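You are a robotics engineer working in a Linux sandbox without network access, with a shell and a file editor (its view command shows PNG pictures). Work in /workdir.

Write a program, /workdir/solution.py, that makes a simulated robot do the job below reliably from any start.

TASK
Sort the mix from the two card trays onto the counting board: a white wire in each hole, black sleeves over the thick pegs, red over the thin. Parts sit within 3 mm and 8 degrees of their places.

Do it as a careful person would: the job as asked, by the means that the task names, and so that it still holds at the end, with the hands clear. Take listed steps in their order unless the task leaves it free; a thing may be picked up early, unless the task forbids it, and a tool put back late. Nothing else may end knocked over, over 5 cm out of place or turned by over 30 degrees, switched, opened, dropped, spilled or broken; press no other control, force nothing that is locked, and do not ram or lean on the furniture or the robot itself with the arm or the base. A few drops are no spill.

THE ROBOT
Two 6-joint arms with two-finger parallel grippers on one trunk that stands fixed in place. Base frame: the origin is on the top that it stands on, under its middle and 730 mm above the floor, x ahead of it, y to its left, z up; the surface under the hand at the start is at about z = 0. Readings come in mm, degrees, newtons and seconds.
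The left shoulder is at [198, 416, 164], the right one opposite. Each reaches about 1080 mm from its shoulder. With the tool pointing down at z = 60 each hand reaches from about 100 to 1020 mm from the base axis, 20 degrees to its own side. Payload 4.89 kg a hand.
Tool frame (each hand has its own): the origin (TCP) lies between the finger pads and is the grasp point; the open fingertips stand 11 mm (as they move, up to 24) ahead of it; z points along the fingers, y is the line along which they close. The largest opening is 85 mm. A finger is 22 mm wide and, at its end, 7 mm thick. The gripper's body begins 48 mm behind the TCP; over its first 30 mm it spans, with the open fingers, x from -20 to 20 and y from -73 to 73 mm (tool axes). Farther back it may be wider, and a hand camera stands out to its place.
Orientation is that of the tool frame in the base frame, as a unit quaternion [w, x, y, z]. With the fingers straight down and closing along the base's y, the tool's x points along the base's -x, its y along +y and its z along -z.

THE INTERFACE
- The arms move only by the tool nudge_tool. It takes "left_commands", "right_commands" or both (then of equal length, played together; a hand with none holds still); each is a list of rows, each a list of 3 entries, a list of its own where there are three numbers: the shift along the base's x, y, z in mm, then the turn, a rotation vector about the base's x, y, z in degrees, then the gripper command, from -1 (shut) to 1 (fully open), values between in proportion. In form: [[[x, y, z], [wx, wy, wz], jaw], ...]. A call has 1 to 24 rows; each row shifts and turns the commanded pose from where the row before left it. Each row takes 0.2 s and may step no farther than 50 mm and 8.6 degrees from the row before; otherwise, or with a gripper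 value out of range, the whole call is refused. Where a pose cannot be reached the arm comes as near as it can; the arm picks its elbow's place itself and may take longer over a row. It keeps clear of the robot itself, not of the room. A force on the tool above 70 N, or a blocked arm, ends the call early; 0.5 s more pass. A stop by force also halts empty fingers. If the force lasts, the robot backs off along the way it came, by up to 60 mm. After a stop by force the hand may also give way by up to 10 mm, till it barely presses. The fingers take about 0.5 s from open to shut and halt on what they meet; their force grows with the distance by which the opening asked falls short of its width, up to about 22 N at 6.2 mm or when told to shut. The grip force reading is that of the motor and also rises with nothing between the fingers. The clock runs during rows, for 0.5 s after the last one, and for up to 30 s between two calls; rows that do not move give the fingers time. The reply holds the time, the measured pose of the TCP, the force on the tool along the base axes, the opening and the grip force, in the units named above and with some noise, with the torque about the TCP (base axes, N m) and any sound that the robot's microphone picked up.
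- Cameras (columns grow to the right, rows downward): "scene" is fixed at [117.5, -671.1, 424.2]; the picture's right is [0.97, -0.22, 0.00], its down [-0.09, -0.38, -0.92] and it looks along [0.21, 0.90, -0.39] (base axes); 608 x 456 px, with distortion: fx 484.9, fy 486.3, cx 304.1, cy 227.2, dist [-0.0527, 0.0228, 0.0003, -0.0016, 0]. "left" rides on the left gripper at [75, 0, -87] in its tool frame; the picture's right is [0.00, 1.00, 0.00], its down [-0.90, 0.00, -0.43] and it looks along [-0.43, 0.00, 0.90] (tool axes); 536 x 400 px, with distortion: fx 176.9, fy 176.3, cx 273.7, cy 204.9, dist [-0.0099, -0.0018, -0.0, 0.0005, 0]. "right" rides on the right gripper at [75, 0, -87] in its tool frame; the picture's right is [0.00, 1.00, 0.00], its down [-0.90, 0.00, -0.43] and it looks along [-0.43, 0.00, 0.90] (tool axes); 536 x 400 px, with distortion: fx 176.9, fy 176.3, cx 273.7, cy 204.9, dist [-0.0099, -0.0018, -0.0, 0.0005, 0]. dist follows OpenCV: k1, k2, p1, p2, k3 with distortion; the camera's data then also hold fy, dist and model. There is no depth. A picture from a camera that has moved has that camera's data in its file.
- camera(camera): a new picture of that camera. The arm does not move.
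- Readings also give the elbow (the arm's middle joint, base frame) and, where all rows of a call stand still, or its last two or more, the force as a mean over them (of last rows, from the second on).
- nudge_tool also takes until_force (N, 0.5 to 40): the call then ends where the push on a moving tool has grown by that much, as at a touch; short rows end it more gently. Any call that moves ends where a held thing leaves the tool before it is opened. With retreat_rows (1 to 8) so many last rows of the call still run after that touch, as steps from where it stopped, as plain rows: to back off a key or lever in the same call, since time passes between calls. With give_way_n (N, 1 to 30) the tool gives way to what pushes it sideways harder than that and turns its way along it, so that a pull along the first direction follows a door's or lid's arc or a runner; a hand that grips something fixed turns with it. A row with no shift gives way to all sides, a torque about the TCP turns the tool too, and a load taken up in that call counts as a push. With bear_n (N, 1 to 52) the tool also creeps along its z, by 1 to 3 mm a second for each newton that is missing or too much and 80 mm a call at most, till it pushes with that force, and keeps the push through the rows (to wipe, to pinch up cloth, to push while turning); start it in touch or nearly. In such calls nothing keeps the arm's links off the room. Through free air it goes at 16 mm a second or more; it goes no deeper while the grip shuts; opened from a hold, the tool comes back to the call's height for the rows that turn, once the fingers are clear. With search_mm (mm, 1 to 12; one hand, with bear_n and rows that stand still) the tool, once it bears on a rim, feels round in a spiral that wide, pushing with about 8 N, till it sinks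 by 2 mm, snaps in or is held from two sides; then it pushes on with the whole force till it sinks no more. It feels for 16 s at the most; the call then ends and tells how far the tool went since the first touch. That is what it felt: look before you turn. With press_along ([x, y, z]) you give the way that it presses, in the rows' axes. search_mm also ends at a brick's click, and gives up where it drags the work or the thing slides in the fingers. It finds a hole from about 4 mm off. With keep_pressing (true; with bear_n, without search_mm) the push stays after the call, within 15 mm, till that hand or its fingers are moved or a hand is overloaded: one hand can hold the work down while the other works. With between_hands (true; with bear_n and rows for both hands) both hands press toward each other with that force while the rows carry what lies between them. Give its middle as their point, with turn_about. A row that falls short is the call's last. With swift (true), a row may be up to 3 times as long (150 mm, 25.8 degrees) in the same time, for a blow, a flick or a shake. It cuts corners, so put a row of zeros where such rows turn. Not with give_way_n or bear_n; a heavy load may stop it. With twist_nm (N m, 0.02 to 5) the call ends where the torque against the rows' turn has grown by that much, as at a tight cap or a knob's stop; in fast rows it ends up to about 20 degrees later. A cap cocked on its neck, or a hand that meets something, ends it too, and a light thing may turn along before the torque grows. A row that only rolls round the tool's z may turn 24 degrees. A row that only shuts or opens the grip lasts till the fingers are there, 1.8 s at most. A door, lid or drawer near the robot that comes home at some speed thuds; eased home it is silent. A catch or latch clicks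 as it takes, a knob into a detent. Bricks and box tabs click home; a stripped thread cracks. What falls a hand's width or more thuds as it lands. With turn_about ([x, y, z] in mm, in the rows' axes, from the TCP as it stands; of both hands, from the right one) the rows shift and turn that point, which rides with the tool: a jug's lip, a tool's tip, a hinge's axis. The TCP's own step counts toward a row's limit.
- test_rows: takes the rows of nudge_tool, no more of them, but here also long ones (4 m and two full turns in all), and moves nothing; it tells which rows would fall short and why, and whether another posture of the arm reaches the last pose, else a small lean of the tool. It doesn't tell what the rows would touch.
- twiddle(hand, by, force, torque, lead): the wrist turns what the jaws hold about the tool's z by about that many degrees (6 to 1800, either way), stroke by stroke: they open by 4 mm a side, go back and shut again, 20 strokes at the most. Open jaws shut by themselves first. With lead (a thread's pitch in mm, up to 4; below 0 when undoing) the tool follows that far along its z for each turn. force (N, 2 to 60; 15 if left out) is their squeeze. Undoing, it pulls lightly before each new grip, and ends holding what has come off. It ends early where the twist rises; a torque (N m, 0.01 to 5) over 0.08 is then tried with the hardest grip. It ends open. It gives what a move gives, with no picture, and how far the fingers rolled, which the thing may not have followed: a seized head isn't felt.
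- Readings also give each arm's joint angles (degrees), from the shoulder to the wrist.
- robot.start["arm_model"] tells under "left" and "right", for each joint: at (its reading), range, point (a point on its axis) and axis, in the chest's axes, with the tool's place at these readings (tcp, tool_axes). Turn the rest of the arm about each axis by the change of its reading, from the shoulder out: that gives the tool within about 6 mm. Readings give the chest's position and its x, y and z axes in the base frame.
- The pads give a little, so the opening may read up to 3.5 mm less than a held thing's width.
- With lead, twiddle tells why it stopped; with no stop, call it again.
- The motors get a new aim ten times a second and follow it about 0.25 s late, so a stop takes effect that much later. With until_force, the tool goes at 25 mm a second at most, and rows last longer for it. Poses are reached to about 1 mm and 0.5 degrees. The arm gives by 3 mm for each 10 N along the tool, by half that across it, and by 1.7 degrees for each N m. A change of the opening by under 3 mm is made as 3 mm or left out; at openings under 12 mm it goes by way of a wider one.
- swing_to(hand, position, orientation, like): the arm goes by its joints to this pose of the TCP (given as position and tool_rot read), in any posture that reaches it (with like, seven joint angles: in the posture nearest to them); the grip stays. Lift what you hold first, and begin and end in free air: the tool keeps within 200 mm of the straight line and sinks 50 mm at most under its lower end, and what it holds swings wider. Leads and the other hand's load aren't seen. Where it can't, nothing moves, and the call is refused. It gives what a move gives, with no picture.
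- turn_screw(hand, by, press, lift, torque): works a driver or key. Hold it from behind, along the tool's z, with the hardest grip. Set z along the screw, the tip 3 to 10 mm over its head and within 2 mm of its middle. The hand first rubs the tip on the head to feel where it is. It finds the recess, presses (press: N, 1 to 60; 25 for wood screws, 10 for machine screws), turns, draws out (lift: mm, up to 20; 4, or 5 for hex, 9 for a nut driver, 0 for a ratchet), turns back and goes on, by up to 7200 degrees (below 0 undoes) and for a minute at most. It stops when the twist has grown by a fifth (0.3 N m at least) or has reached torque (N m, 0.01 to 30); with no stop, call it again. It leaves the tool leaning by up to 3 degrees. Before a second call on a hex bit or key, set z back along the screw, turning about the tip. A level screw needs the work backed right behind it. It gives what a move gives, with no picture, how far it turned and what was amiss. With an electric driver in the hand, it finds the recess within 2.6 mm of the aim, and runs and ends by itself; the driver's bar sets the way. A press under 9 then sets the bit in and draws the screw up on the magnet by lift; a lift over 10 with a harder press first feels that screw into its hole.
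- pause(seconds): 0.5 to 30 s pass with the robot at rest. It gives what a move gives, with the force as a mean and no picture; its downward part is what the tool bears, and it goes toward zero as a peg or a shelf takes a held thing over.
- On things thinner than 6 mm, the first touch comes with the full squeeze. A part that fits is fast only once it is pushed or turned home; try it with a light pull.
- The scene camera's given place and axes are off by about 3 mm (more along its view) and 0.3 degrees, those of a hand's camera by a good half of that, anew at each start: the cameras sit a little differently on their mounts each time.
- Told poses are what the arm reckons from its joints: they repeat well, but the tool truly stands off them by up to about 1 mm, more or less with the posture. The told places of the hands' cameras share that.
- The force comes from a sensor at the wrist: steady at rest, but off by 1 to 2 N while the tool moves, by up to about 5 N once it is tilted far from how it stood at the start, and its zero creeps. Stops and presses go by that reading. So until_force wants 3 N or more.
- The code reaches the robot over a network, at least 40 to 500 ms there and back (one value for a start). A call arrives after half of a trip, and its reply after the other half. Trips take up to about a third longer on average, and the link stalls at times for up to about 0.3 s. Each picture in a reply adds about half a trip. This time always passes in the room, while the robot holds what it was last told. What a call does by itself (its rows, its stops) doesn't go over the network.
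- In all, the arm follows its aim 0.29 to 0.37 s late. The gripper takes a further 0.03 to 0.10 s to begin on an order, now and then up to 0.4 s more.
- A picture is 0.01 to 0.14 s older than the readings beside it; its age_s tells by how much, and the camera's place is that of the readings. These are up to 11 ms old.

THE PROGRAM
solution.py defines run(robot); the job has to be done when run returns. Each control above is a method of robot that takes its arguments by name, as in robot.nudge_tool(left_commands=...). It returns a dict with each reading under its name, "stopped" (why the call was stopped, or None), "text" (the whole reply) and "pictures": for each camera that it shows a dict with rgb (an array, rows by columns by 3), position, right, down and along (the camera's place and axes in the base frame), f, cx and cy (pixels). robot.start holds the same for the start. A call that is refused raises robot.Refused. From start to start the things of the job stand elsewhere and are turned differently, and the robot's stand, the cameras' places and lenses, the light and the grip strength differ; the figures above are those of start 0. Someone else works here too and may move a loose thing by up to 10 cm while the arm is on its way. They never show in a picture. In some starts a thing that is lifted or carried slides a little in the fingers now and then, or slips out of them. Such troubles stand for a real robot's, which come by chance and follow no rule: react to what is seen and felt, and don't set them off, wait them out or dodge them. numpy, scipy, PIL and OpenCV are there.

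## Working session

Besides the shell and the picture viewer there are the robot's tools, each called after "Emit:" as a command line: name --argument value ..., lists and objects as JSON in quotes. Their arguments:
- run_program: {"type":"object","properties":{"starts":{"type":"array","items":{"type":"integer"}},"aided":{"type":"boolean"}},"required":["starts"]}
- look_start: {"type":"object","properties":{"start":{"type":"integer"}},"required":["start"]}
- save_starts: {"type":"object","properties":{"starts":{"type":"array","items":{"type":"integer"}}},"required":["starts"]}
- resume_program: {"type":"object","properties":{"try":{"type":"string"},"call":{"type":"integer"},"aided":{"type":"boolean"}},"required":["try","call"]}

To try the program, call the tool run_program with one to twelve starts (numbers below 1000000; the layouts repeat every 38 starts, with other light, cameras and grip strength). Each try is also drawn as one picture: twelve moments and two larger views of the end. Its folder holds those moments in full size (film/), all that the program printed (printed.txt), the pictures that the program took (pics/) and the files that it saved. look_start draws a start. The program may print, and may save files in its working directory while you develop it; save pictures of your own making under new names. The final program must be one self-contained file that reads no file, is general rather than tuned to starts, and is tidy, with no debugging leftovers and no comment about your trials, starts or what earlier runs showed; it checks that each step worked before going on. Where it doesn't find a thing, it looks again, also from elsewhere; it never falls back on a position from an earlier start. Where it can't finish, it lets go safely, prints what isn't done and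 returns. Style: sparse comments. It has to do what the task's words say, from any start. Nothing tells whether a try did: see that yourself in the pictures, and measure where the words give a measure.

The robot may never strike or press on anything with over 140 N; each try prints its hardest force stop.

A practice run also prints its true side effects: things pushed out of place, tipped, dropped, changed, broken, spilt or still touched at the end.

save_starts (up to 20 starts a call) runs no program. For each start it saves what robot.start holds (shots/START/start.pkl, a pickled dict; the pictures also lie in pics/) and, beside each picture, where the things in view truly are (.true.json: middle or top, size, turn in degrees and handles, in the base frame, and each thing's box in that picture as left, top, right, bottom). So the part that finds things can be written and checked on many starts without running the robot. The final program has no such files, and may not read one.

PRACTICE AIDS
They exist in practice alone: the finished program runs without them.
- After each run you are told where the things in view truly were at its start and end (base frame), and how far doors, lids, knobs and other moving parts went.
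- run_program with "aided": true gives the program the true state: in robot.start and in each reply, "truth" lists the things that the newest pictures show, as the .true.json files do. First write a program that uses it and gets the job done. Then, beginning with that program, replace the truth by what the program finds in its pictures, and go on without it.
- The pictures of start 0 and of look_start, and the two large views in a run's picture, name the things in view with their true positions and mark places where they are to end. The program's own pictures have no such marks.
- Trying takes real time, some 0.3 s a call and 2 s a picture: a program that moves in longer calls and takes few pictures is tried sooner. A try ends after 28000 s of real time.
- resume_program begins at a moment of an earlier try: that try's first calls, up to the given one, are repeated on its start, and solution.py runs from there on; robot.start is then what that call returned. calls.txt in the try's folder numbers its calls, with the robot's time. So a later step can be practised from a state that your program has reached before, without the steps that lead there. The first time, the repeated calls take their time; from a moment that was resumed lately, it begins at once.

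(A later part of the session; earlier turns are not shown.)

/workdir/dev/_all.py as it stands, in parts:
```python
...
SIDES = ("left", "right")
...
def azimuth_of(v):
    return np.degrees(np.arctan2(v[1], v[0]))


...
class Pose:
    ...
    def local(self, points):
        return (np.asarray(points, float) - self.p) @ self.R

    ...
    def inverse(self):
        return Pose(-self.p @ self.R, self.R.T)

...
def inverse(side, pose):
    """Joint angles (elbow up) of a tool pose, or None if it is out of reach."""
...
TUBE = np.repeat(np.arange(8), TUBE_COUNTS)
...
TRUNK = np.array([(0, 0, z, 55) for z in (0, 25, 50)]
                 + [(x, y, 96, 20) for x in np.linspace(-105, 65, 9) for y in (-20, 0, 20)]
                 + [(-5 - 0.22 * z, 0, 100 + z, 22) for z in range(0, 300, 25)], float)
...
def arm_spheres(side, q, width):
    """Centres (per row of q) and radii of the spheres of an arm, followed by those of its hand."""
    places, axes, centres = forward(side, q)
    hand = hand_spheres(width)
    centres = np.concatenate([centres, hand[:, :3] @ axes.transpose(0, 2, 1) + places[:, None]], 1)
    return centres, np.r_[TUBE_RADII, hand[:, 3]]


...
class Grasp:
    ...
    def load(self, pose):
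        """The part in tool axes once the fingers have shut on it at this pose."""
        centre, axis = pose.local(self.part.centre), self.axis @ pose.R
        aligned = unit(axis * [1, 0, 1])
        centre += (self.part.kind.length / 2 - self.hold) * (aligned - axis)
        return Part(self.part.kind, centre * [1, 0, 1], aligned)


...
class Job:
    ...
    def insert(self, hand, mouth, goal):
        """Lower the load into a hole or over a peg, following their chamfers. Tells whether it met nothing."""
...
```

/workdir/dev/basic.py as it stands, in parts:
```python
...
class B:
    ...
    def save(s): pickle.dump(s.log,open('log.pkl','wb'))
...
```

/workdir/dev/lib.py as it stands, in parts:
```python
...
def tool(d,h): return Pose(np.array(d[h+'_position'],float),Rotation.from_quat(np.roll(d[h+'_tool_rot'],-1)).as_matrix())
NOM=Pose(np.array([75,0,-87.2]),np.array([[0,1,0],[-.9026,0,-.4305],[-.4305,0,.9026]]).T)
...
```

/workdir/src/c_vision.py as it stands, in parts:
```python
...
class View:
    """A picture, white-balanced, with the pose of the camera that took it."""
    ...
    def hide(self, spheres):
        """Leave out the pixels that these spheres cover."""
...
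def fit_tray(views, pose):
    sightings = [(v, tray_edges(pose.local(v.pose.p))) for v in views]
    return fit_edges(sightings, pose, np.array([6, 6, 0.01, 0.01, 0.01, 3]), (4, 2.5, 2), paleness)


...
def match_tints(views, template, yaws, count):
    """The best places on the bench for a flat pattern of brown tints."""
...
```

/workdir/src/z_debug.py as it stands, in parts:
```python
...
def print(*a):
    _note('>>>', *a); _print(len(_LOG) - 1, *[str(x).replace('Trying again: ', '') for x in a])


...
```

```bash
cd /workdir; cat src/a_geometry.py src/b_things.py; cat dev/lib.py dev/views.py; cat src/z_debug.py
```

```text
"""Sort wires and sleeves from two card trays onto the counting board."""
from contextlib import suppress
from dataclasses import dataclass, replace
from itertools import islice, product

import cv2
import numpy as np
from scipy import ndimage
from scipy.optimize import least_squares
from scipy.spatial.transform import Rotation
from scipy.special import ndtr

X, Y, Z = np.eye(3)
SIDES = ("left", "right")


def turn(vector):
    return Rotation.from_rotvec(vector, degrees=True).as_matrix()


def turn_between(old, new):
    return Rotation.from_matrix(new @ np.swapaxes(old, -1, -2)).as_rotvec(degrees=True)


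def unit(v):
    return v / np.linalg.norm(v, axis=-1, keepdims=True)


def heading(azimuth):
    return turn(azimuth * Z)[:, 0]


def azimuth_of(v):
    return np.degrees(np.arctan2(v[1], v[0]))


def leaning(azimuth, lean):
    """Tool axes with the fingers leaning toward azimuth; lean > 0 puts the camera underneath."""
    return turn(azimuth * Z) @ turn(-lean * Y) @ np.diag([-1.0, 1.0, -1.0])


@dataclass
class Pose:
    p: np.ndarray
    R: np.ndarray

    def __call__(self, points):
        return np.asarray(points, float) @ self.R.T + self.p

    def local(self, points):
        return (np.asarray(points, float) - self.p) @ self.R

    def moved(self, shift):
        return Pose(self.p + shift, self.R)

    def __matmul__(self, other):
        return Pose(self(other.p), self.R @ other.R)

    def inverse(self):
        return Pose(-self.p @ self.R, self.R.T)

    def nudged(self, change):
        """Shifted by change[:3] and turned about its own origin by change[3:]."""
        return Pose(self.p + change[:3], turn(change[3:]) @ self.R)


def flat(x, y, yaw, z=0.0):
    return Pose(np.array([x, y, z], float), turn(yaw * Z))


# ---------------------------------------------------------------- arm model

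SHOULDER = np.array([60.0, -420.0, 164.0])
MIRROR = {"right": np.array([1.0, 1.0, 1.0]), "left": np.array([1.0, -1.0, 1.0])}
UPPER_ARM, FOREARM, WRIST_SIDE, WRIST_LINK, HAND = 425.0, 392.0, 134.0, 100.0, 242.0
JOINT_RANGE = np.radians([[-160, -50, 15, -55, 20, -171], [160, 100, 157.5, 235, 160, 171]])
PAD_CORNERS = np.array([[11.0, 0, 24], [-11, 0, 24], [-11, 0, -13]])


def inverse(side, pose):
    """Joint angles (elbow up) of a tool pose, or None if it is out of reach."""
    m = MIRROR[side]
    x, z = pose.R[:, 0] * m, pose.R[:, 2] * m
    wrist = pose.p * m - HAND * z - SHOULDER
    radius = np.hypot(*wrist[:2])
    if radius <= WRIST_SIDE:
        return None
    pan = np.arctan2(wrist[1], wrist[0]) - np.arcsin(WRIST_SIDE / radius)
    out, across = np.array([[np.cos(pan), np.sin(pan), 0], [-np.sin(pan), np.cos(pan), 0]])
    pitch = np.arctan2(-z @ out, -z[2])
    link = out * np.cos(pitch) - Z * np.sin(pitch)
    a, b = (wrist - WRIST_LINK * link) @ np.array([out, Z]).T
    cosine = (a * a + b * b - UPPER_ARM**2 - FOREARM**2) / (2 * UPPER_ARM * FOREARM)
    if abs(cosine) >= 1:
        return None
    elbow = np.arccos(cosine)
    lift = np.arctan2(a, b) - np.arctan2(FOREARM * np.sin(elbow), UPPER_ARM + FOREARM * cosine)
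    roll = np.arctan2(-x @ np.cross(z, link), -x @ link)
    return np.array([pan, lift, elbow, lift + elbow - pitch, np.arccos(z @ across), roll])


def in_range(q):
    return q is not None and bool(np.all((q > JOINT_RANGE[0]) & (q < JOINT_RANGE[1])))


def forward(side, q):
    """For rows of joint angles: tool places, tool axes and the centres of the arm's spheres."""
    q = np.atleast_2d(q).T[..., None]
    out = np.cos(q[0]) * X + np.sin(q[0]) * Y
    across = np.cos(q[0]) * Y - np.sin(q[0]) * X
    pitch = q[1] + q[2] - q[3]
    shoulder = SHOULDER + 0 * out
    elbow = shoulder + UPPER_ARM * (np.sin(q[1]) * out + np.cos(q[1]) * Z)
    end = elbow + FOREARM * (np.sin(q[1] + q[2]) * out + np.cos(q[1] + q[2]) * Z)
    link = np.cos(pitch) * out - np.sin(pitch) * Z
    z = np.cos(q[4]) * across - np.sin(q[4]) * (np.cos(pitch) * Z + np.sin(pitch) * out)
    x = -np.cos(q[5]) * link - np.sin(q[5]) * np.cross(z, link)
    bend = end + WRIST_SIDE * across
    wrist = bend + WRIST_LINK * link
    tubes = [(shoulder - 140 * Z, shoulder + 20 * Z),
             (shoulder + 38 * across, shoulder + 158 * across),
             (shoulder + 138 * across, elbow + 138 * across),
             (elbow + 27 * across, elbow + 147 * across),
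             (elbow + 7 * across, end + 7 * across),
             (end - 13 * across, bend),
             (bend - 10 * link, wrist + 10 * link),
             (wrist - 20 * z, wrist + 110 * z)]
    m = MIRROR[side]
    centres = np.concatenate([np.linspace(a, b, n, axis=1) for (a, b), n in zip(tubes, TUBE_COUNTS)], 1)
    return (wrist + HAND * z) * m, np.stack([x * m, np.cross(z * m, x * m), z * m], -1), centres * m


TUBE_COUNTS = [5, 4, 12, 4, 14, 5, 5, 6]
TUBE_RADII = np.repeat([65.0, 60, 52, 56, 40, 41, 41, 41], TUBE_COUNTS)
TUBE_MARGINS = np.repeat([15.0, 15, 18, 18, 32, 26, 10, 10], TUBE_COUNTS)
TUBE = np.repeat(np.arange(8), TUBE_COUNTS)


def hand_spheres(width):
    """Spheres (x, y, z, radius) that cover the nearly shut gripper and its camera, in tool axes."""
    half = width / 2
    finger = [(x, half + y, z, 0.5) for y in (0.5, 6.5) for x, z in
              [(x, 23.5) for x in np.linspace(-10.5, 10.5, 8)]
              + [(x, z) for x in (-10.5, 10.5) for z in (20, 16, 11, 5, -2, -10)]]
    finger += [(x, half + 9, z, 4) for x in (-7, 0, 7) for z in (16, 10, 3, -5)]
    finger += [(x, half + y, -20, 9) for x in (-6, 6) for y in (9, 22)]
    finger += [(x, half + 10, z, 9) for x in (-11, 11) for z in (-36, -50, -65, -80)]
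    finger += [(0, y, z, 14) for y, z in ((half + 28, -34), (half / 2 + 38, -47), (half / 2 + 48, -62), (40, -80))]
    body = [(0, 0, -70, 22), (0, 0, -105, 40), (-42, -9, -95, 17), (-42, 9, -95, 17), (-42, 0, -110, 22),
            (82, 0, -98, 22), (60, 0, -112, 12), (45, 0, -122, 12)]
    return np.array(finger + [(x, -y, z, r) for x, y, z, r in finger] + body, float)


# ---------------------------------------------------------------- the things

BOARD_HALF, BOARD_TOP, STRIP_FRONT, STRIP_TOP = np.array([77.0, 135.0]), 14.0, 49.0, 34.0
LABELS = [(-66.0, -52.0), (-14.0, 0.0)]
TRAY_HALF, TRAY_FLOOR, TRAY_RIM = np.array([108.0, 117.5]), 4.0, 20.0
RAIL_OFFSET, RAIL_HALF, RAIL_TOP = 17.0, np.array([3.0, 100.0]), 12.0
CARD_WIDTH, CARD_DEPTH, CARD_HEIGHT, CARD_LEAN = 420.0, 193.0, 265.0, 28.0


@dataclass(frozen=True)
class Kind:
    name: str
    length: float
    radius: float
    tint: tuple     # colour weights under which it stands out from card and wood
    row: float      # of its places, in board axes
    count: int
    mouth: float    # height of the hole's rim or the peg's tip
    depth: float    # how far past that to put it before letting go
    squeeze: float  # opening to ask for when holding it
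    holds: tuple    # distances from its upper end at which to take it

    @property
    def opening(self):
        return 2 * self.radius + 8.5


WIRE = Kind("white wire", 58, 1.2, (-1.5, 0, 2.5), row=63, count=6, mouth=STRIP_TOP, depth=13,
            squeeze=0, holds=(23, 26, 20, 29, 16))
BLACK = Kind("black sleeve", 29, 5.75, (-1.2, 0, 0.6), row=9, count=6, mouth=34.5, depth=9, squeeze=10, holds=(9,))
RED = Kind("red sleeve", 23, 3.75, (1, -1.6, 0.6), row=-41, count=4, mouth=30, depth=9, squeeze=0, holds=(5,))
KINDS = (WIRE, BLACK, RED)


@dataclass(eq=False)
class Part:
    kind: Kind
    centre: np.ndarray
    axis: np.ndarray

    @property
    def tip(self):
        return self.centre + self.axis * self.kind.length / 2

    @property
    def standing(self):
        return abs(self.axis[2]) > 0.9
import sys,pickle,time,glob
src=''.join(open(f).read() for f in sorted(glob.glob('/workdir/src/[a-y]_*.py')))
exec(compile(src,'/workdir/dev/_all.py','exec'));open('/workdir/dev/_all.py','w').write(src)
from util import save,grid as montage,load
np.set_printoptions(precision=2,suppress=True,linewidth=200)
def tool(d,h): return Pose(np.array(d[h+'_position'],float),Rotation.from_quat(np.roll(d[h+'_tool_rot'],-1)).as_matrix())
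NOM=Pose(np.array([75,0,-87.2]),np.array([[0,1,0],[-.9026,0,-.4305],[-.4305,0,.9026]]).T)
STARTS=(0,1,2,3,4,5,6,7,8,9,10,35)
def dataset(s):
    L=pickle.load(open(f'/workdir/runs/009_start{s}/log.pkl','rb'));V=[None]*len(L)
    for h in SIDES:
        I=[i for i,d in enumerate(L) if d['cam']==h]
        m,share=calibrate([View(L[i]['pictures'][h],NOM,85) for i in I],85.3)
        assert share>.85,share
        g=white_balance([View(L[i]['pictures'][h],tool(L[i],h)@m,85) for i in I[:2]])
        for i in I: V[i]=View(L[i]['pictures'][h],tool(L[i],h)@m,85,g)
    T={tuple(t['centre']):t for d in L for t in d['truth']}
    return V,list(T.values())
from lib import *
def views(run):
    L,V=pickle.load(open(f'/workdir/runs/{run}/log.pkl','rb'));out=[]
    for m in V:
        pic=L[m['call']][2]['pictures'][m['side']];T=Pose(*m['tool'])
        v=View(pic,T@Pose(*m['mount']),m['width'],m['balance']);v.meta=m;v.tool=T;v.truth=L[m['call']][2].get('truth');out.append(v)
    return L,out
KIND={k.name:k for k in KINDS}
def crop(v,centre,half,k,marks=()):
    c=np.round(centre).astype(int);im=np.clip(v.rgb,0,255).astype(np.uint8)
    im=cv2.getRectSubPix(im,(2*half[0]+1,2*half[1]+1),(float(c[0]),float(c[1])));im=cv2.resize(im,None,fx=k,fy=k,interpolation=cv2.INTER_CUBIC)
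    for pts,col in marks:
        for p in np.atleast_2d(pts): cv2.circle(im,tuple(np.round((p-c+half+.5)*k-.5).astype(int).tolist()),1,col,-1)
    cv2.putText(im,str(v.meta['call']),(3,14),0,.5,(0,255,255),1)
    return im
def vs(run,test=lambda m:True):
    for m,pic,truth in pickle.load(open(f'/workdir/runs/{run}/views.pkl','rb')):
        if test(m):
            T=Pose(*m['tool']);v=View(pic,T@Pose(*m['mount']),m['width'],m['balance']);v.meta=m;v.tool=T;v.truth=truth;v.run=run
            if 'load' in m: v.load=Part(KIND[m['load'][0]],*m['load'][1:])
            yield v
def room_of(m):
    r=Room();r.board=Pose(*m['board']);r.trays=[Pose(*t) for t in m['trays']];r.clutter=np.full((5,5),1e3)
    if m['card']: r.card=(Pose(*m['card'][:2]),m['card'][2])
    for s,f in zip(r.slots,m['filled']): s.filled=f
    return r


# ======== debug hooks (not in the final program)
import pickle as _pk, sys as _sys, time as _time, traceback as _tb
np.set_printoptions(precision=2, suppress=True, linewidth=220)
_LOG = []
_run = run


class _Spy:
    def __init__(s, robot):
        s.r = robot; s.start = robot.start; s.Refused = robot.Refused; s.truth = None
        s.drops = dict(w=0, b=0, r=0); s.rng = np.random.default_rng(int(robot.start['pictures']['scene']['rgb'].sum()))
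        _LOG.append(('start', None, robot.start, None))

    def __getattr__(s, name):
        def call(**kw):
            f = _sys._getframe(1); st = []
            while f is not None:
                if isinstance(f.f_locals.get('self'), (Job, Lookout, Planner)): st.append((f.f_code.co_name, f.f_lineno))
                f = f.f_back
            if GREMLIN and name == 'nudge_tool' and st and st[0][0] == 'approach':
                (key, rows), = [(k, v) for k, v in kw.items() if k.endswith('commands')]
                h = _JOB[0].hands[key[0] == 'r']
                if h.load and len(rows) > 8 and s.drops[h.load.kind.name[0]] < GREMLIN[h.load.kind.name[0]] and s.rng.random() < 0.6:
                    s.drops[h.load.kind.name[0]] += 1
                    k = s.rng.integers(1, len(rows) + 1); jaw = rows[0][2]; O = [0, 0, 0]
                    s.r.nudge_tool(**{key: rows[:k]})
                    out = dict(s.r.nudge_tool(**{key: [[O, O, -0.5]] * 3 + [[O, O, jaw]] * 2}))
                    out['stopped'] = 'the held thing left the tool' if s.rng.random() < 0.8 else None
                    if out['stopped'] is None and rows[k:]: out = s.r.nudge_tool(**{key: rows[k:]})
                    _LOG.append((name, kw, out, st)); _note('GREMLIN', h.load.kind.name, out[key[:-8] + 'position'], out['stopped'])
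                    return out
            out = getattr(s.r, name)(**kw)
            _LOG.append((name, kw, out, st))
            if out.get('truth') is not None: s.truth = out['truth']
            return out
        return call


def _note(*a):
    with open('notes.txt', 'a') as f: _print(f'[{len(_LOG) - 1} {_JOB[0].hands[0].reading["t"]:.0f}s]', *a, file=f)


import builtins as _b
_print = _b.print
def print(*a):
    _note('>>>', *a); _print(len(_LOG) - 1, *[str(x).replace('Trying again: ', '') for x in a])


_JOB = []
_VIEWS = []
_init = Job.__init__
def _init2(self, robot):
    _init(self, robot); _JOB[:] = [self]
Job.__init__ = _init2
_look = Hand.look
def _look2(self):
    v = _look(self); f = _sys._getframe(1)
    keep = {k: x for k, x in f.f_locals.items() if k in ('azimuth', 'lean')}
    if self.load: keep['load'] = (self.load.kind.name, self.load.centre.copy(), self.load.axis.copy())
    for k in ('slot', 'part'):
        x = f.f_locals.get(k)
        if isinstance(x, Part): keep[k] = (x.kind.name, x.centre.copy(), x.axis.copy())
        if isinstance(x, Slot): keep[k] = (x.kind.name, x.y)
    b = self.room.board
    _VIEWS.append(dict(call=len(_LOG) - 1, side=self.side, fn=f.f_code.co_name, line=f.f_lineno, tool=(self.pose.p, self.pose.R), mount=(self.mount.p, self.mount.R),
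                       balance=self.balance, width=self.width, board=(b.p, b.R), trays=[(t.p, t.R) for t in self.room.trays], filled=[s.filled for s in self.room.slots], card=self.room.card and (self.room.card[0].p, self.room.card[0].R, self.room.card[1]), held=self.load is not None, **keep))
    return v
Hand.look = _look2


def _truth(near):
    T = _JOB[0].hands[0].robot.truth
    if not T: return None
    t = min(T, key=lambda t: np.linalg.norm(np.array(t['centre']) - near))
    return np.array(t['centre'], float), t['tilt']


def _traced(name, report):
    cls = Job if hasattr(Job, name) else Lookout; fn = getattr(cls, name); code = fn.__code__
    def wrapped(self, *a, **k):
        box = {}
        def prof(frame, event, arg):
            if event == 'call' and frame.f_code is code and 'f' not in box: box['f'] = frame; _sys.setprofile(None)
        _sys.setprofile(prof)
        try: return fn(self, *a, **k)
        finally:
            _sys.setprofile(None)
            try: report(dict(box['f'].f_locals))
            except Exception as e: _note(name, 'report failed', repr(e))
    setattr(cls, name, wrapped)


def _r(l, *keys):
    return ' '.join(f'{k}={np.round(l[k], 2) if not isinstance(l[k], (bool, str, type(None))) else l[k]}' for k in keys if k in l)


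def _pick(l):
    g = l['grasp']; h = g.hand; t = _truth(g.part.centre); d = t[0] - g.part.centre if t else 0 * Z
    _note('PICK', h.side[0], g.part.kind.name[:5], g.part.centre.round(), f'az {g.azimuth:.0f} lean {g.lean} hold {g.hold} w {h.width}/{h.reading[h.side + "_grip_force"]}', _r(l, 'explained', 'error'), f'along {d @ g.axis:.1f} side {d @ np.cross(Z, g.axis):.1f}')


def _check(l):
    h = l['hand']; P = h.pose; ld = h.load; o = ''
    if l['kind'] is not WIRE: o = f'gauge {np.array(gauge.debug)} lean {np.degrees(np.arctan2(ld.axis[2], -ld.axis[0])):.0f}'
    if _truth(P.p):
        c, tilt = _truth(P(ld.centre)); d = P.local(c) - ld.centre
        o += f' truth-est along {d @ ld.axis:.1f} perp {d @ np.cross(Y, ld.axis):.1f} tilt {min(tilt, 180 - tilt)}'
    _note('    load', o)


def _place(l):
    o = ''
    if 'slot' in l:
        s = l['slot']; c = l['self'].room.seated(s).centre; o = f'y {s.y} '
        if 'board' in l: o += f"board {l['board'](s.at(30)) - l['self'].room.board(s.at(30))} "
        if s.filled: o += f"seat {np.round(wire_shows.debug if s.kind is WIRE else is_seated.debug, 2)} "
        if _truth(c): o += f'truth {_truth(c)[0]} tilt {_truth(c)[1]}'
    _note('  PLACE', _r(l, 'azimuth', 'share', 'miss'), o)


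def _inspect(l):
    _note('INSPECT', ''.join('01'[s.filled] for s in l['self'].room.slots))


def _lay(l):
    _note('  LAY', l['pose'].p.round())


def _insert(l):
    _note('    ins', l['attempt'], _r(l, 'push'), f"depth {l['depth']():.1f}/{l['goal']:.1f}", 'end', (l['hand'].pose(l['tip']) - l['mouth'])[:2])


def _scan(l):
    room = l['self'].room
    _note('SCAN', l['point'].round(), [sum(p.kind is k for p in room.loose) for k in KINDS], [(p.kind.name[0], *p.centre.round().astype(int).tolist(), 'up' * p.standing) for p in room.loose if np.linalg.norm((p.centre - l['point'])[:2]) < 250 and not any(np.linalg.norm(p.centre - c) < 4 for c in _SEEN)] if len(_LOG) > 40 else '')
    _SEEN.extend(p.centre.copy() for p in room.loose)
_SEEN = []


def _survey(l):
    room = l['self'].room
    _note('SURVEY', room.board.p, round(azimuth_of(room.board.R[:, 0]), 1), _r(l, 'share'), room.card and (room.card[0].p, round(azimuth_of(room.card[0].R[:, 0])), room.card[1]), [h.mount.p for h in l['self'].hands])


for _n, _f in (('pick', _pick), ('place', _place), ('scan', _scan), ('insert', _insert), ('survey', _survey), ('check_load', _check), ('inspect', _inspect), ('lay', _lay)): _traced(_n, _f)


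PATIENCE = 20
GREMLIN = None


def run(robot):
    t0 = _time.time()
    try: _run(_Spy(robot))
    except Exception: print(_tb.format_exc())
    finally:
        print('real', round(_time.time() - t0), 'cpu', round(_time.process_time()))
        _pk.dump([(m, _LOG[m['call']][2]['pictures'][m['side']], _LOG[m['call']][2].get('truth')) for m in _VIEWS], open('views.pkl', 'wb'))
        _pk.dump(([(n, kw, {k: x for k, x in o.items() if k != 'pictures'}, st) for n, kw, o, st in _LOG], _VIEWS), open('log.pkl', 'wb'))
```

```bash
cd /workdir; sed -n '/^class Slot/,$p' src/b_things.py | head -30; cat src/d_room.py src/e_hand.py
```

```text
# ---------------------------------------------------------------- the room and ways through it

SAFE_HEIGHT, WALL = 290.0, 395.0
MAP_LOW, MAP_HIGH, MAP_STEP = np.array([-100.0, -700.0]), np.array([1000.0, 1100.0]), 10.0
TRUNK = np.array([(0, 0, z, 55) for z in (0, 25, 50)]
                 + [(x, y, 96, 20) for x in np.linspace(-105, 65, 9) for y in (-20, 0, 20)]
                 + [(-5 - 0.22 * z, 0, 100 + z, 22) for z in range(0, 300, 25)], float)
WORK_GAP, TRAVEL_GAP = 1.0, 12.0


def box(frame, low, high):
    return Pose(frame(np.add(low, high) / 2), frame.R), np.subtract(high, low) / 2


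def part_box(part):
    across = unit(np.cross(part.axis, X if abs(part.axis[2]) > 0.7 else Z))
    axes = np.stack([part.axis, across, np.cross(part.axis, across)], 1)
    return Pose(part.centre, axes), np.array([part.kind.length / 2, part.kind.radius, part.kind.radius])


def box_distance(boxes, points):
    centres, axes, halves = (np.array(a) for a in zip(*[(f.p, f.R, half) for f, half in boxes]))
    local = (points @ np.hstack(axes)).reshape(points.shape[:-1] + (-1, 3)) - np.einsum("bi,bij->bj", centres, axes)
    excess = abs(local) - halves
    return (np.linalg.norm(excess.clip(0), axis=-1) + excess.max(-1).clip(None, 0)).min(-1)


def sphere_gap(centres, radii, others, other_radii):
    return (np.linalg.norm(centres[:, :, None] - others[..., None, :, :], axis=-1)
            - radii[:, None] - other_radii).min((1, 2))


def arm_spheres(side, q, width):
    """Centres (per row of q) and radii of the spheres of an arm, followed by those of its hand."""
    places, axes, centres = forward(side, q)
    hand = hand_spheres(width)
    centres = np.concatenate([centres, hand[:, :3] @ axes.transpose(0, 2, 1) + places[:, None]], 1)
    return centres, np.r_[TUBE_RADII, hand[:, 3]]


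@dataclass(eq=False)
class Slot:
    kind: Kind
    y: float
    filled: bool = False
    misses: int = 0

    def at(self, height):
        return np.array([self.kind.row, self.y, height])


class Room:
    """What is known of the bench."""

    def __init__(self):
        self.board, self.card, self.clutter = None, None, None
        self.trays, self.loose, self.missed = [], [], []
        self.slots = [Slot(kind, 42.0 * (i - (kind.count - 1) / 2)) for kind in KINDS for i in range(kind.count)]

    def seated(self, slot):
        return Part(slot.kind, self.board(slot.at(BOARD_TOP + slot.kind.length / 2)), -Z)

    def misses(self, part):
        """How often taking a part from about here has gone wrong."""
        return sum(p.kind is part.kind and np.linalg.norm(p.centre - part.centre) < 20 for p in self.missed)

    def vacant(self, kind):
        return [slot for slot in self.slots if slot.kind is kind and not slot.filled]

    def heights(self, points):
        """Of the board, the trays or the bench under these points."""
        x, y, _ = self.board.local(points).T
        heights = ((abs(x) < BOARD_HALF[0]) & (abs(y) < BOARD_HALF[1])) * np.where(x > STRIP_FRONT, STRIP_TOP, BOARD_TOP)
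        for tray in self.trays:
            x, y, _ = abs(tray.local(points)).T
            outside = np.maximum(x - TRAY_HALF[0], y - TRAY_HALF[1])
            rail = (abs(x - RAIL_OFFSET) < RAIL_HALF[0]) & (y < RAIL_HALF[1])
            heights = np.select([outside > 0, outside > -2, rail], [heights, TRAY_RIM, RAIL_TOP], TRAY_FLOOR)
        return heights

    def ground(self, point):
        return float(np.median(self.heights(point + 10 * turn(np.arange(0, 360, 24)[:, None] * Z)[:, :, 0])))

    def settle(self, kind, centre, axis):
        """A part as it would rest along this line: standing, lying, across rails or propped on an edge."""
        spot = centre * [1, 1, 0]
        if abs(axis[2]) > 0.9:
            return Part(kind, spot + (self.ground(spot) + kind.length / 2) * Z, -Z)
        level = unit(axis * [1, 1, 0])
        stations, slopes = np.linspace(-1, 1, 31) * (kind.length / 2 - 2), np.linspace(-0.6, 0.6, 61)
        rests = (self.heights(spot + np.outer(stations, level)) - np.outer(slopes, stations)).max(1)
        best = (rests + abs(slopes)).argmin()
        return Part(kind, spot + (rests[best] + kind.radius) * Z, unit(level + slopes[best] * Z))

    def hides(self, sight):
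        """Whether a line of sight passes the card or a part that stands on the board."""
        boxes = self.card_boxes() + [part_box(self.seated(slot)) for slot in self.slots if slot.filled]
        return bool(boxes) and box_distance(boxes, sight).min() < 2

    def card_boxes(self):
        if not self.card:
            return []
        foot, half = self.card
        face = foot @ Pose(0 * Z, turn(CARD_LEAN * Y))
        return [box(face, [-5, -half, 0], [40, half, CARD_HEIGHT / np.cos(np.radians(CARD_LEAN))]),
                box(foot, [90, -half, 0], [CARD_DEPTH, half, 0.75 * CARD_HEIGHT])]

    def boxes(self, skip=None):
        if self.clutter is None:
            return [box(flat(0, 0, 0), [280, -900, 0], [1200, 1200, SAFE_HEIGHT])]
        x, y = BOARD_HALF
        boxes = [box(self.board, [-x, -y, 0], [x, y, BOARD_TOP]),
                 box(self.board, [STRIP_FRONT, -y, 0], [x, y, STRIP_TOP]),
                 box(self.board, [WALL, -2000, 0], [WALL + 500, 2000, 2000])]
        for slot in self.slots:
            if slot.filled and slot is not skip:
                boxes.append(part_box(self.seated(slot)))
            elif slot.kind is not WIRE and slot is not skip:
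                r = slot.kind.radius / 2 * (X + Y)
                boxes.append(box(self.board, slot.at(0) - r, slot.at(slot.kind.mouth) + r))
        x, y = TRAY_HALF + 2
        for tray in self.trays:
            boxes.append(box(tray, [-x, -y, 0], [x, y, TRAY_FLOOR]))
            for s in (-1, 1):
                boxes += [(Pose(tray([s * (x - 3), 0, 0]), tray.R), [3, y, TRAY_RIM + 1]),
                          (Pose(tray([0, s * (y - 3), 0]), tray.R), [x, 3, TRAY_RIM + 1]),
                          (Pose(tray([s * RAIL_OFFSET, 0, 0]), tray.R), [*RAIL_HALF, RAIL_TOP])]
        return boxes + self.card_boxes() + [part_box(part) for part in self.loose if part is not skip]

    def map_clutter(self, views):
        """Take all that isn't bare bench or a known thing for something tall."""
        grid = level_grid(MAP_LOW, MAP_HIGH, 0, MAP_STEP)
        self.clutter = np.full(grid.shape[:2], 1e3)
        unknown = never_bare(views, grid) & (box_distance(self.boxes(), grid) > 35)
        unknown = ndimage.binary_opening(unknown, np.ones((4, 4)))
        if unknown.any():
            self.clutter = (ndimage.distance_transform_edt(~unknown) - 1) * MAP_STEP

    def distance(self, points, skip=None):
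        gap = np.minimum(box_distance(self.boxes(skip), points), points[..., 2])
        if self.clutter is not None:
            cells = np.moveaxis((points[..., :2] - MAP_LOW) / MAP_STEP, -1, 0)
            beside = ndimage.map_coordinates(self.clutter, cells, order=1, mode="nearest")
            gap = np.minimum(gap, np.maximum(beside, points[..., 2] - SAFE_HEIGHT))
        return gap

    def clearance(self, hand, q, width, skip=None, load=None):
        """For each row of joint angles: the least gap to the room, and to spare from the robot itself."""
        centres, radii = arm_spheres(hand.side, q, width)
        tube = np.r_[TUBE, np.full(len(radii) - len(TUBE), 8)]
        padded = radii + np.where(radii > 30, 10, np.where(radii > 10, 3, 0))
        padded[:len(TUBE)] = TUBE_RADII + TUBE_MARGINS
        moving = tube > 1
        gap = (self.distance(centres[:, moving], skip) - padded[moving]).min(1)
        if load is not None:
            places, axes, _ = forward(hand.side, q)
            points = load.centre + np.outer(np.linspace(-0.5, 0.5, 7), load.axis * load.kind.length)
            points = points @ axes.transpose(0, 2, 1) + places[:, None]
            gap = np.minimum(gap, self.distance(points, skip).min(1) - load.kind.radius)
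        coarse = radii > 3
        far, grip = coarse & (tube > 5), coarse & (tube == 8)
        body = np.r_[TRUNK, hand.other.spheres()]
        own = [sphere_gap(centres[:, far], radii[far], centres[:, tube < 3], radii[tube < 3]) - 36,
               sphere_gap(centres[:, grip], radii[grip], centres[:, tube == 4], radii[tube == 4]) - 30,
               sphere_gap(centres[:, coarse], radii[coarse], body[:, :3], body[:, 3]) - 30]
        return gap, np.min(own, axis=0)

    def gap_along(self, hand, poses, width, skip=None):
        """The least gap over these tool poses (far below 0 if out of reach), and how strained the arm is there."""
        q = []
        for pose in poses:
            q.append(inverse(hand.side, pose))
            if not in_range(q[-1]):
                return -1e3, 0.0
        q = np.array(q)
        gap, spare = self.clearance(hand, q, width, skip)
        slack = np.degrees(np.minimum(q - JOINT_RANGE[0], JOINT_RANGE[1] - q).min(0))
        strain = 0.1 * max(0, 15 - spare.min()) + 0.15 * (np.array([10, 10, 10, 10, 25, 15]) - slack).clip(0).sum()
        return (gap.min() if spare.min() > 0 else -1e3), strain

    def route(self, hand, start, goal, width, load=None):
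        """Joint angles of a clear way between two tool poses, with the gap at each; or None."""
        side = hand.side
        first, last = inverse(side, start), inverse(side, goal)
        if first is None or not in_range(last):
            return None
        gap, spare = self.clearance(hand, np.array([first, last]), width, load=load)
        if gap[1] < 0 or spare[1] < -1:
            return None

        def clear(*corners):
            if not all(q is first or in_range(q) for q in corners):
                return False
            path = joint_path(side, corners)
            for q in (path[::5], path):
                away = np.linalg.norm(forward(side, q)[0][:, None] - [start.p, goal.p], axis=2)
                gaps, spares = self.clearance(hand, q, width, load=load)
                if np.any(gaps < (gap + 0.15 * away - 1).min(1).clip(None, TRAVEL_GAP)) \
                        or spares.min() < min(spare.min(), 0) - 3:
                    return False
            return True

        plain = ([first, *(inverse(side, end.moved(height * Z)) for end in (start, goal) if height), last]
                 for height in (0, 30, 70, 130, 200))
        corners = next((c for c in plain if clear(*c)), None) or explore(first, last, inverse(side, hand.home), clear)
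        if corners is None:
            return None
        path = joint_path(side, corners)
        return path, self.clearance(hand, path, width, load=load)[0]


def explore(first, last, home, clear, rng=np.random.default_rng(0)):
    """Grow random trees of joint angles from both ends until they meet; the corners of the way, or None."""
    def nearest(tree, q):
        return min(tree, key=lambda chain: np.linalg.norm((chain[-1] - q) * [1, 1, 1, 0.5, 0.5, 0.25]))

    trees = [[first]], [[last]]
    for i in range(300):
        own, other = trees[i % 2], trees[1 - i % 2]
        target = rng.dirichlet([1, 1, 1]) @ [first, last, home] + rng.normal(size=6) * [0.3, 0.3, 0.3, 0.5, 0.5, 0.8]
        chain = nearest(own, target)
        new = chain[-1] + (target - chain[-1]) * rng.choice([0.15, 0.4, 1])
        if clear(chain[-1], new):
            own.append(chain + [new])
            if clear(new, nearest(other, new)[-1]):
                rest = (own[-1] + nearest(other, new)[::-1])[::-1 if i % 2 else 1]
                corners = [rest.pop(0)]
                while rest:
                    skipped = next((k for k in range(len(rest) - 1, 0, -1) if clear(corners[-1], rest[k])), 0)
                    corners, rest = corners + [rest[skipped]], rest[skipped + 1:]
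                return corners
    return None


def joint_path(side, corners):
    """Joint angles through the corners, in steps of at most a third of what one row can take."""
    path = [corners[0]]
    for a, b in zip(corners, corners[1:]):
        places, axes, _ = forward(side, np.linspace(a, b, 21))
        shift = np.linalg.norm(np.diff(places, axis=0), axis=1).max()
        angle = np.linalg.norm(turn_between(axes[:-1], axes[1:]), axis=1).max()
        path += list(np.linspace(a, b, 2 + int(20 * max(shift / 13, angle / 2.7)))[1:])


# ---------------------------------------------------------------- moving a hand

HOMES = {"left": (345, 540, 420), "right": (290, -250, 420)}


class Setback(Exception):
    """A step didn't work; the job looks again and goes on."""


class Slip(Setback):
    """What was held has left the fingers, or moved far in them."""


class Hand:
    def __init__(self, robot, reading, room, side):
        self.robot, self.reading, self.room, self.side = robot, reading, room, side
        self.other = None
        self.home = Pose(np.array(HOMES[side], float), leaning(0, 0))
        self.asked = 85.0
        self.load, self.origin = None, None
        self.balance = 1.0
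        picture = robot.start["pictures"][side]
        axes = Rotation.from_matrix(np.array([picture[k] for k in ("right", "down", "along")]).T).as_matrix()
        self.mount = self.pose.inverse() @ Pose(np.array(picture["position"], float), axes)

    @property
    def pose(self):
        rotation = Rotation.from_quat(np.roll(self.reading[self.side + "_tool_rot"], -1))
        return Pose(np.array(self.reading[self.side + "_position"], float), rotation.as_matrix())

    @property
    def width(self):
        return self.reading[self.side + "_gripper_width"]

    @property
    def force(self):
        return np.array(self.reading[self.side + "_force"], float)

    def spheres(self):
        joints = np.radians(np.delete(self.reading[self.side + "_joint angles"], 2))
        q = inverse(self.side, self.pose)
        centres, radii = arm_spheres(self.side, joints if q is None else q, self.width)
        return np.c_[centres[0], radii][radii > 3]

    def rows(self, poses, rest=0):
        jaw = float(np.clip(self.asked / 42.5 - 1, -1, 1))
        steps = [[(b.p - a.p).tolist(), turn_between(a.R, b.R).tolist(), jaw]
                 for a, b in zip([self.pose, *poses], poses)]
        return steps + [[[0, 0, 0], [0, 0, 0], jaw]] * rest

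    def play(self, poses, rest=0, guard=None):
        """Go through the poses. With a guard (N), stop at a touch and tell whether there was one."""
        rows = self.rows(poses, rest)
        options = {"until_force": guard} if guard else {}
        for i in range(0, len(rows), 24):
            try:
                self.reading.update(self.robot.nudge_tool(**{self.side + "_commands": rows[i:i + 24]}, **options))
            except self.robot.Refused as refusal:
                raise Setback(f"the {self.side} hand's move was refused") from refusal
            stopped = self.reading["stopped"]
            if stopped and "left the tool" in stopped:
                raise Slip(f"something slipped in the {self.side} hand")
            if stopped and guard and "force" in stopped:
                return True
            if stopped:
                raise Setback(f"{self.side} hand {stopped}")
        if poses and (np.linalg.norm(self.pose.p - poses[-1].p) > 5
                      or np.linalg.norm(turn_between(self.pose.R, poses[-1].R)) > 3):
            raise Setback(f"the {self.side} hand fell short")
        return False

    def grip(self, width):
        self.asked = width
        for _ in range(3):
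            with suppress(Slip):
                self.play([], rest=4)
                break

    def holds(self, kind):
        if kind.squeeze:
            return self.reading[self.side + "_grip_force"] > 0.5 and self.width < 2 * kind.radius + 1.2
        return max(2 * kind.radius - 2.5, 1.4) < self.width < 2 * kind.radius + 1.2

    def take(self, kind):
        """Shut on a part and tell whether it is held. A flattened or wedged sleeve is gripped anew."""
        for attempt in range(4):
            unloaded = self.force[2]
            self.grip(kind.squeeze)
            held = self.holds(kind)
            wedged = kind is RED and self.force[2] - unloaded > 0.7 + attempt
            if held and self.width > kind.squeeze and not wedged:
                return True
            self.grip(kind.opening)
            if not held:
                break
        return False

    def let_go(self):
        self.grip(self.load.kind.opening)
        self.load = None

    def shift(self, way, step=25, **options):
        return self.play(line(self.pose, self.pose.moved(way), step), **options)

    def trim(self, point, aim):
        """Bring a point of the tool over the aim. The arm takes whole millimetres and half degrees."""
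        for _ in range(3):
            pose = self.pose
            miss = (aim - pose(point)) * [1, 1, 0]
            if np.linalg.norm(miss) < 0.3:
                break
            shift = np.round(0.85 * miss)
            tilt = np.degrees(np.cross(Z, miss - shift) / (pose.R @ point)[2])
            self.play([pose.nudged(np.r_[shift, np.round(2 * tilt).clip(-1, 1) / 2])], rest=1)

    def reaches(self, poses):
        answer = self.robot.test_rows(**{self.side + "_commands": self.rows(poses)})
        return "fall short" not in answer["text"]

    def travel(self, goal, rest=2):
        route = self.room.route(self, self.pose, goal, max(self.width, self.asked), self.load)
        if route is None:
            raise Setback(f"no clear way for the {self.side} hand")
        (path, gaps), poses, i = route, [], 0
        places, axes, _ = forward(self.side, path)
        while (i := i + int(np.clip(gaps[i:i + 4].min() / 8, 1, 3))) < len(path) - 1:
            poses.append(Pose(places[i], axes[i]))
        self.play(poses + [goal], rest)

    def go_home(self):
        if np.linalg.norm(self.pose.p - self.home.p) > 20:
            self.travel(self.home, rest=0)

    def snap(self):
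        picture = self.robot.camera(camera=self.side)["pictures"][self.side]
        body = np.r_[TRUNK, self.other.spheres(), self.spheres()[:len(TUBE)][TUBE < 5]]
        return picture, self.pose, self.width, body

    def develop(self, picture, pose, width, body):
        view = View(picture, pose @ self.mount, width, self.balance)
        view.hide(body)
        return view

    def look(self):
        return self.develop(*self.snap())

    def adjust_camera(self, snaps):
        """Find the camera's true place and its colour cast from pictures taken with open fingers."""
        mount, share = calibrate([View(picture, self.mount, width) for picture, _, width, _ in snaps], snaps[0][2])
        if share > 0.6:
            self.mount = mount
        self.balance = self.balance * white_balance([self.develop(*snap) for snap in snaps])
        return share > 0.6


def nearer_hand(hands, point):
    return min(hands, key=lambda hand: np.linalg.norm(point - SHOULDER * MIRROR[hand.side]))


def line(start, end, step):
    """Poses from start (left out) to end."""
    rotation = turn_between(start.R, end.R)
    count = int(max(np.linalg.norm(end.p - start.p) / step, np.linalg.norm(rotation) / 6) + 0.999) or 1
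    return [start.nudged(np.r_[end.p - start.p, rotation] * (i + 1) / count) for i in range(count)]
```

```bash
cd /workdir; cat > /tmp/m.py <<'E'
import sys; sys.path.insert(0,'dev')
from lib import *
from PIL import Image
R='runs/026_start453/pics/'
ims=[np.array(Image.open(R+f))[...,:3] for f in ['004_left.png','007_left.png','009_left.png','012_right.png','014_right.png','033_left.png']]
save('a',montage(ims,3))
E
python3 /tmp/m.py
```

```text
(no output)
```

View /workdir/v/a.png

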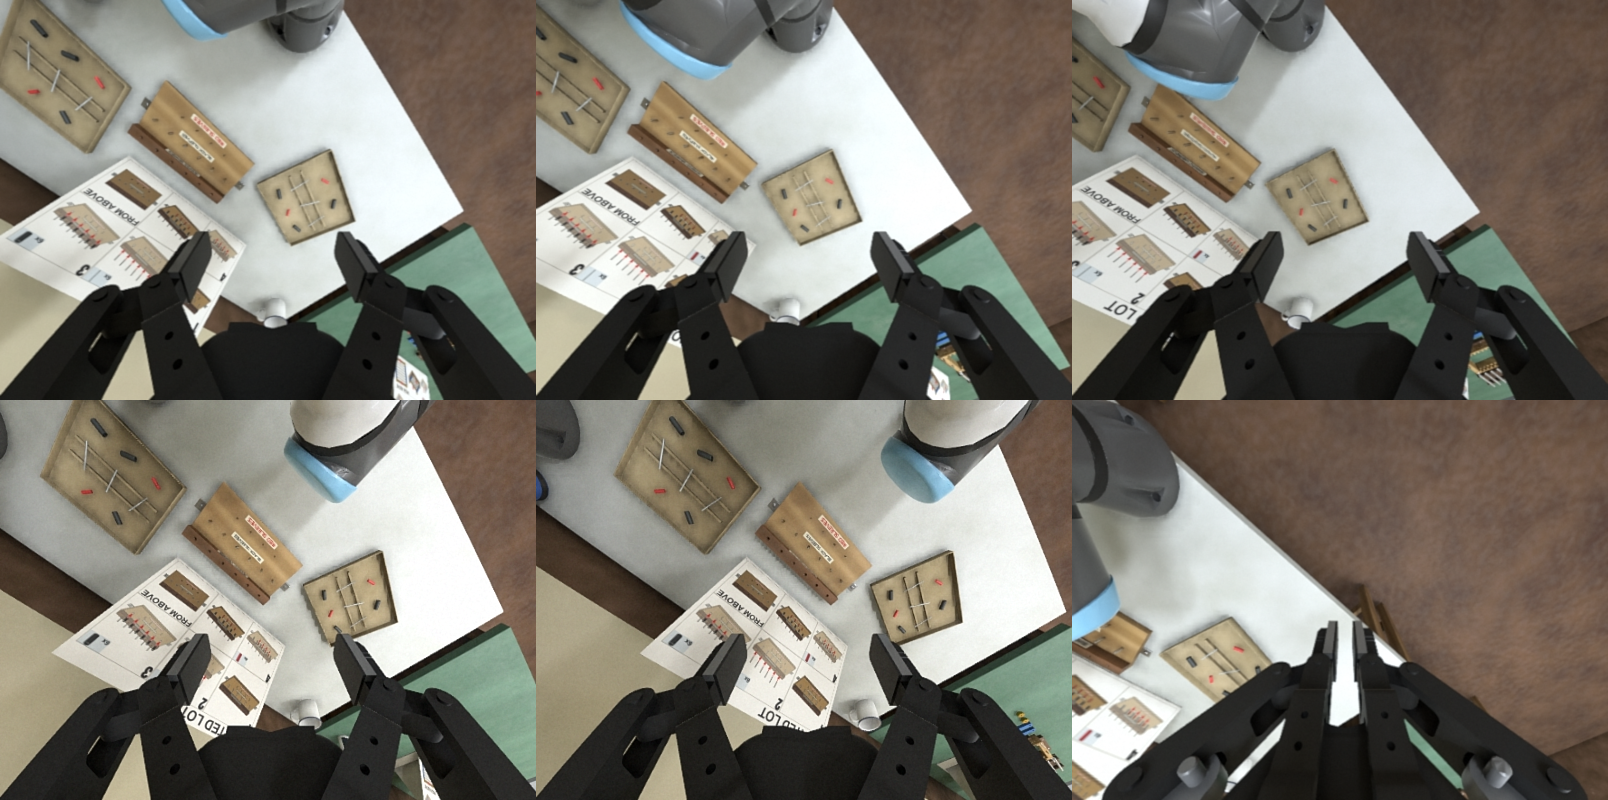

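```bash
cd /workdir; cat runs/026_start453/pics/004_left.json; echo; cat >> dev/views.py <<'E'
def survey(run):
    import json,os
    from PIL import Image
    L,V=pickle.load(open(f'/workdir/runs/{run}/log.pkl','rb'))
    calls=[(i,kw['camera'],o) for i,(n,kw,o,st) in enumerate(L) if n=='camera' and st and st[0][0]=='survey']
    files=sorted(f for f in glob.glob(f'/workdir/runs/{run}/pics/*.png') if '000_' not in f)[:len(calls)]
    out=[]
    for (i,side,o),f in zip(calls,files):
        assert side in f
        m=next((m for m in V if m['side']==side),None)
        j=json.load(open(f[:-3]+'json'));j=dict(j);j['rgb']=np.array(Image.open(f))[...,:3]
        T=tool(o,side)
        v=View(j,T@(Pose(*m['mount']) if m else NOM),85,m['balance'] if m else 1.0)
        body=[TRUNK]
        for s in SIDES:
            c,r=arm_spheres(s,inverse(s,tool(o,s)),85);b=np.c_[c[0],r][r>3]
            body.append(b[:len(TUBE)][TUBE<5] if s==side else b)
        v.hide(np.vstack(body));v.side=side;out.append(v)
    return out,V
E
cat > dev/t21.py <<'E'
from views import *
import os
for run in sorted(os.listdir('/workdir/runs')):
    if run[:3] not in sys.argv[1:]: continue
    try: S,V=survey(run)
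    except Exception as e: print(run,repr(e)); continue
    if not V: continue
    b=Pose(*V[0]['board']);o=[]
    for t in match_tints(S,tray_tints,np.arange(-90,90,4),4):
        t,sh=fit_tray(S,t);l=b.local(t.p)
        o.append(f'({l[0]:.0f},{l[1]:.0f},{(azimuth_of(t.R[:,0])-azimuth_of(b.R[:,0])+90)%180-90:.0f}) {sh:.2f}')
    print(run,' | '.join(o),flush=True)
E
cd dev; time python3 t21.py 026 024 020
```

```text
{"position": [270.7, 360.0, 486.2], "right": [0.0016, 1.0, 0.0003], "down": [0.9033, -0.0016, 0.429], "along": [0.429, -0.0003, -0.9033], "f": 176.9, "cx": 273.7, "cy": 204.9, "fy": 176.3, "dist": [-0.0099, -0.0018, -0.0, 0.0005, 0], "model": "radial", "age_s": 0.046}
020_start1 KeyError('left_position')
020_start19 KeyError('left_position')
020_start35 KeyError('left_position')
020_start4 KeyError('left_position')
020_start5 KeyError('left_position')
020_start6 KeyError('left_position')
020_start7 KeyError('left_position')
020_start8 KeyError('left_position')
024_start10 KeyError('left_position')
024_start11 KeyError('left_position')
024_start12 KeyError('left_position')
024_start13 KeyError('left_position')
024_start14 KeyError('left_position')
024_start15 KeyError('left_position')
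024_start16 KeyError('left_position')
024_start17 KeyError('left_position')
024_start18 KeyError('left_position')
024_start20 KeyError('left_position')
024_start21 KeyError('left_position')
024_start9 KeyError('left_position')
026_start1016 KeyError('left_position')
026_start11430 KeyError('left_position')
026_start151 KeyError('left_position')
026_start190033 KeyError('left_position')
026_start272 KeyError('left_position')
026_start342034 KeyError('left_position')
026_start38031 KeyError('left_position')
026_start407 KeyError('left_position')
026_start453 KeyError('left_position')
026_start5007 KeyError('left_position')
026_start760036 KeyError('left_position')
026_start76032 KeyError('left_position')
real	0m1.161s
user	0m1.214s
sys	0m0.118s
```

```bash
cd /workdir/dev; python3 - <<'E'
s=open('views.py').read()
s=s.replace("calls=[(i,kw['camera'],o) for","calls=[(i,kw['camera'],L[i-1][2]) for")
open('views.py','w').write(s)
E
time python3 t21.py 026 024 020
```

```text
020_start1 (-76,-342,-23) 0.65 | (-64,298,1) 0.70 | (2,-2,-15) 0.07 | (-42,146,17) 0.06
020_start19 (-127,-322,16) 0.74 | (-70,295,4) 0.73 | (2,-0,15) 0.07 | (-43,147,15) 0.07
020_start35 (99,-311,-3) 0.65 | (-103,325,-19) 0.83 | (-547,309,-44) 0.02 | (-20,-17,0) 0.16
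020_start4 (-45,-356,-14) 0.54 | (-85,323,1) 0.54 | (2,-1,-15) 0.07 | (-42,143,20) 0.06
020_start5 (-103,-280,-14) 0.70 | (-77,338,-4) 0.36 | (2,-2,-15) 0.07 | (-32,-145,-32) 0.04
020_start6 (108,-330,15) 0.67 | (-113,297,-10) 0.85 | (-549,307,-45) 0.01 | (3,-0,-15) 0.06
020_start7 (-92,-276,-20) 0.62 | (-38,318,-5) 0.73 | (3,-2,-15) 0.07 | (-5,-154,-23) 0.05
020_start8 (87,-322,13) 0.61 | (-5,317,7) 0.71 | (1,3,15) 0.07 | (-13,174,-8) 0.08
024_start10 (-30,-295,-13) 0.77 | (-74,319,11) 0.64 | (2,-4,-16) 0.06 | (3,-159,-14) 0.17
024_start11 (-62,-322,-30) 0.67 | (-28,316,14) 0.67 | (3,4,16) 0.07 | (-21,172,-3) 0.12
024_start12 (45,-336,0) 0.67 | (-42,347,15) 0.59 | (1,-2,-15) 0.07 | (38,-166,5) 0.15
024_start13 (2,-351,22) 0.81 | (-15,333,-21) 0.70 | (2,-0,15) 0.08 | (-26,148,-0) 0.15
024_start14 (-95,-343,23) 0.70 | (-90,275,1) 0.66 | (1,-1,16) 0.07 | (3,147,45) 0.04
024_start16 (-94,-280,-25) 0.76 | (-86,331,8) 0.65 | (3,1,-16) 0.07 | (-23,-143,-29) 0.11
024_start17 (-64,-303,11) 0.64 | (-12,359,29) 0.78 | (1,-2,-15) 0.08 | (-27,-151,-1) 0.12
024_start18 (-35,-323,3) 0.71 | (-62,342,-15) 0.61 | (1,-3,-15) 0.07 | (-31,-172,-4) 0.13
024_start20 (-64,-275,-3) 0.57 | (-88,334,-5) 0.54 | (2,-3,-15) 0.08 | (31,-148,0) 0.15
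024_start21 (-112,-288,36) 0.63 | (-77,347,-8) 0.69 | (2,-2,-15) 0.07 | (-37,-151,-28) 0.04
024_start9 (-91,-288,-31) 0.61 | (72,335,-17) 0.71 | (1,-2,-15) 0.08 | (-38,-150,-14) 0.07
026_start1016 (-56,311,29) 0.63 | (-41,-315,-8) 0.76 | (2,1,15) 0.07 | (-24,170,-2) 0.10
026_start11430 (12,-335,6) 0.76 | (-47,354,29) 0.79 | (1,-4,-15) 0.08 | (-10,-172,9) 0.15
026_start151 (-21,-354,4) 0.66 | (-32,321,-13) 0.68 | (1,3,15) 0.07 | (-29,160,3) 0.11
026_start190033 (-44,-318,-20) 0.75 | (22,330,8) 0.73 | (3,-2,-15) 0.07 | (-21,-171,3) 0.12
026_start272 (109,-330,14) 0.59 | (-113,299,-10) 0.69 | (-554,297,46) 0.01 | (-26,-16,0) 0.22
026_start342034 (98,-330,8) 0.72 | (-10,362,-2) 0.60 | (2,2,15) 0.06 | (346,-74,-88) 0.26
026_start38031 (66,348,1) 0.69 | (-5,-291,5) 0.67 | (1,2,15) 0.07 | (-40,-151,-13) 0.04
026_start407 (-1,-312,-16) 0.54 | (-25,346,-27) 0.68 | (1,1,15) 0.07 | (24,-174,-4) 0.11
026_start453 (100,-313,-2) 0.56 | (-550,307,-44) 0.01 | (-104,325,-19) 0.75 | (-26,-16,-0) 0.26
026_start5007 (-97,-316,19) 0.59 | (15,298,4) 0.78 | (1,3,15) 0.07 | (-27,142,1) 0.14
026_start760036 (31,-346,-1) 0.75 | (76,302,-19) 0.65 | (0,2,16) 0.08 | (27,159,-19) 0.13
026_start76032 (-111,-292,-12) 0.73 | (-5,341,-19) 0.43 | (2,1,15) 0.08 | (-54,-146,-28) 0.05
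real	0m40.886s
user	0m40.774s
sys	0m0.200s
```

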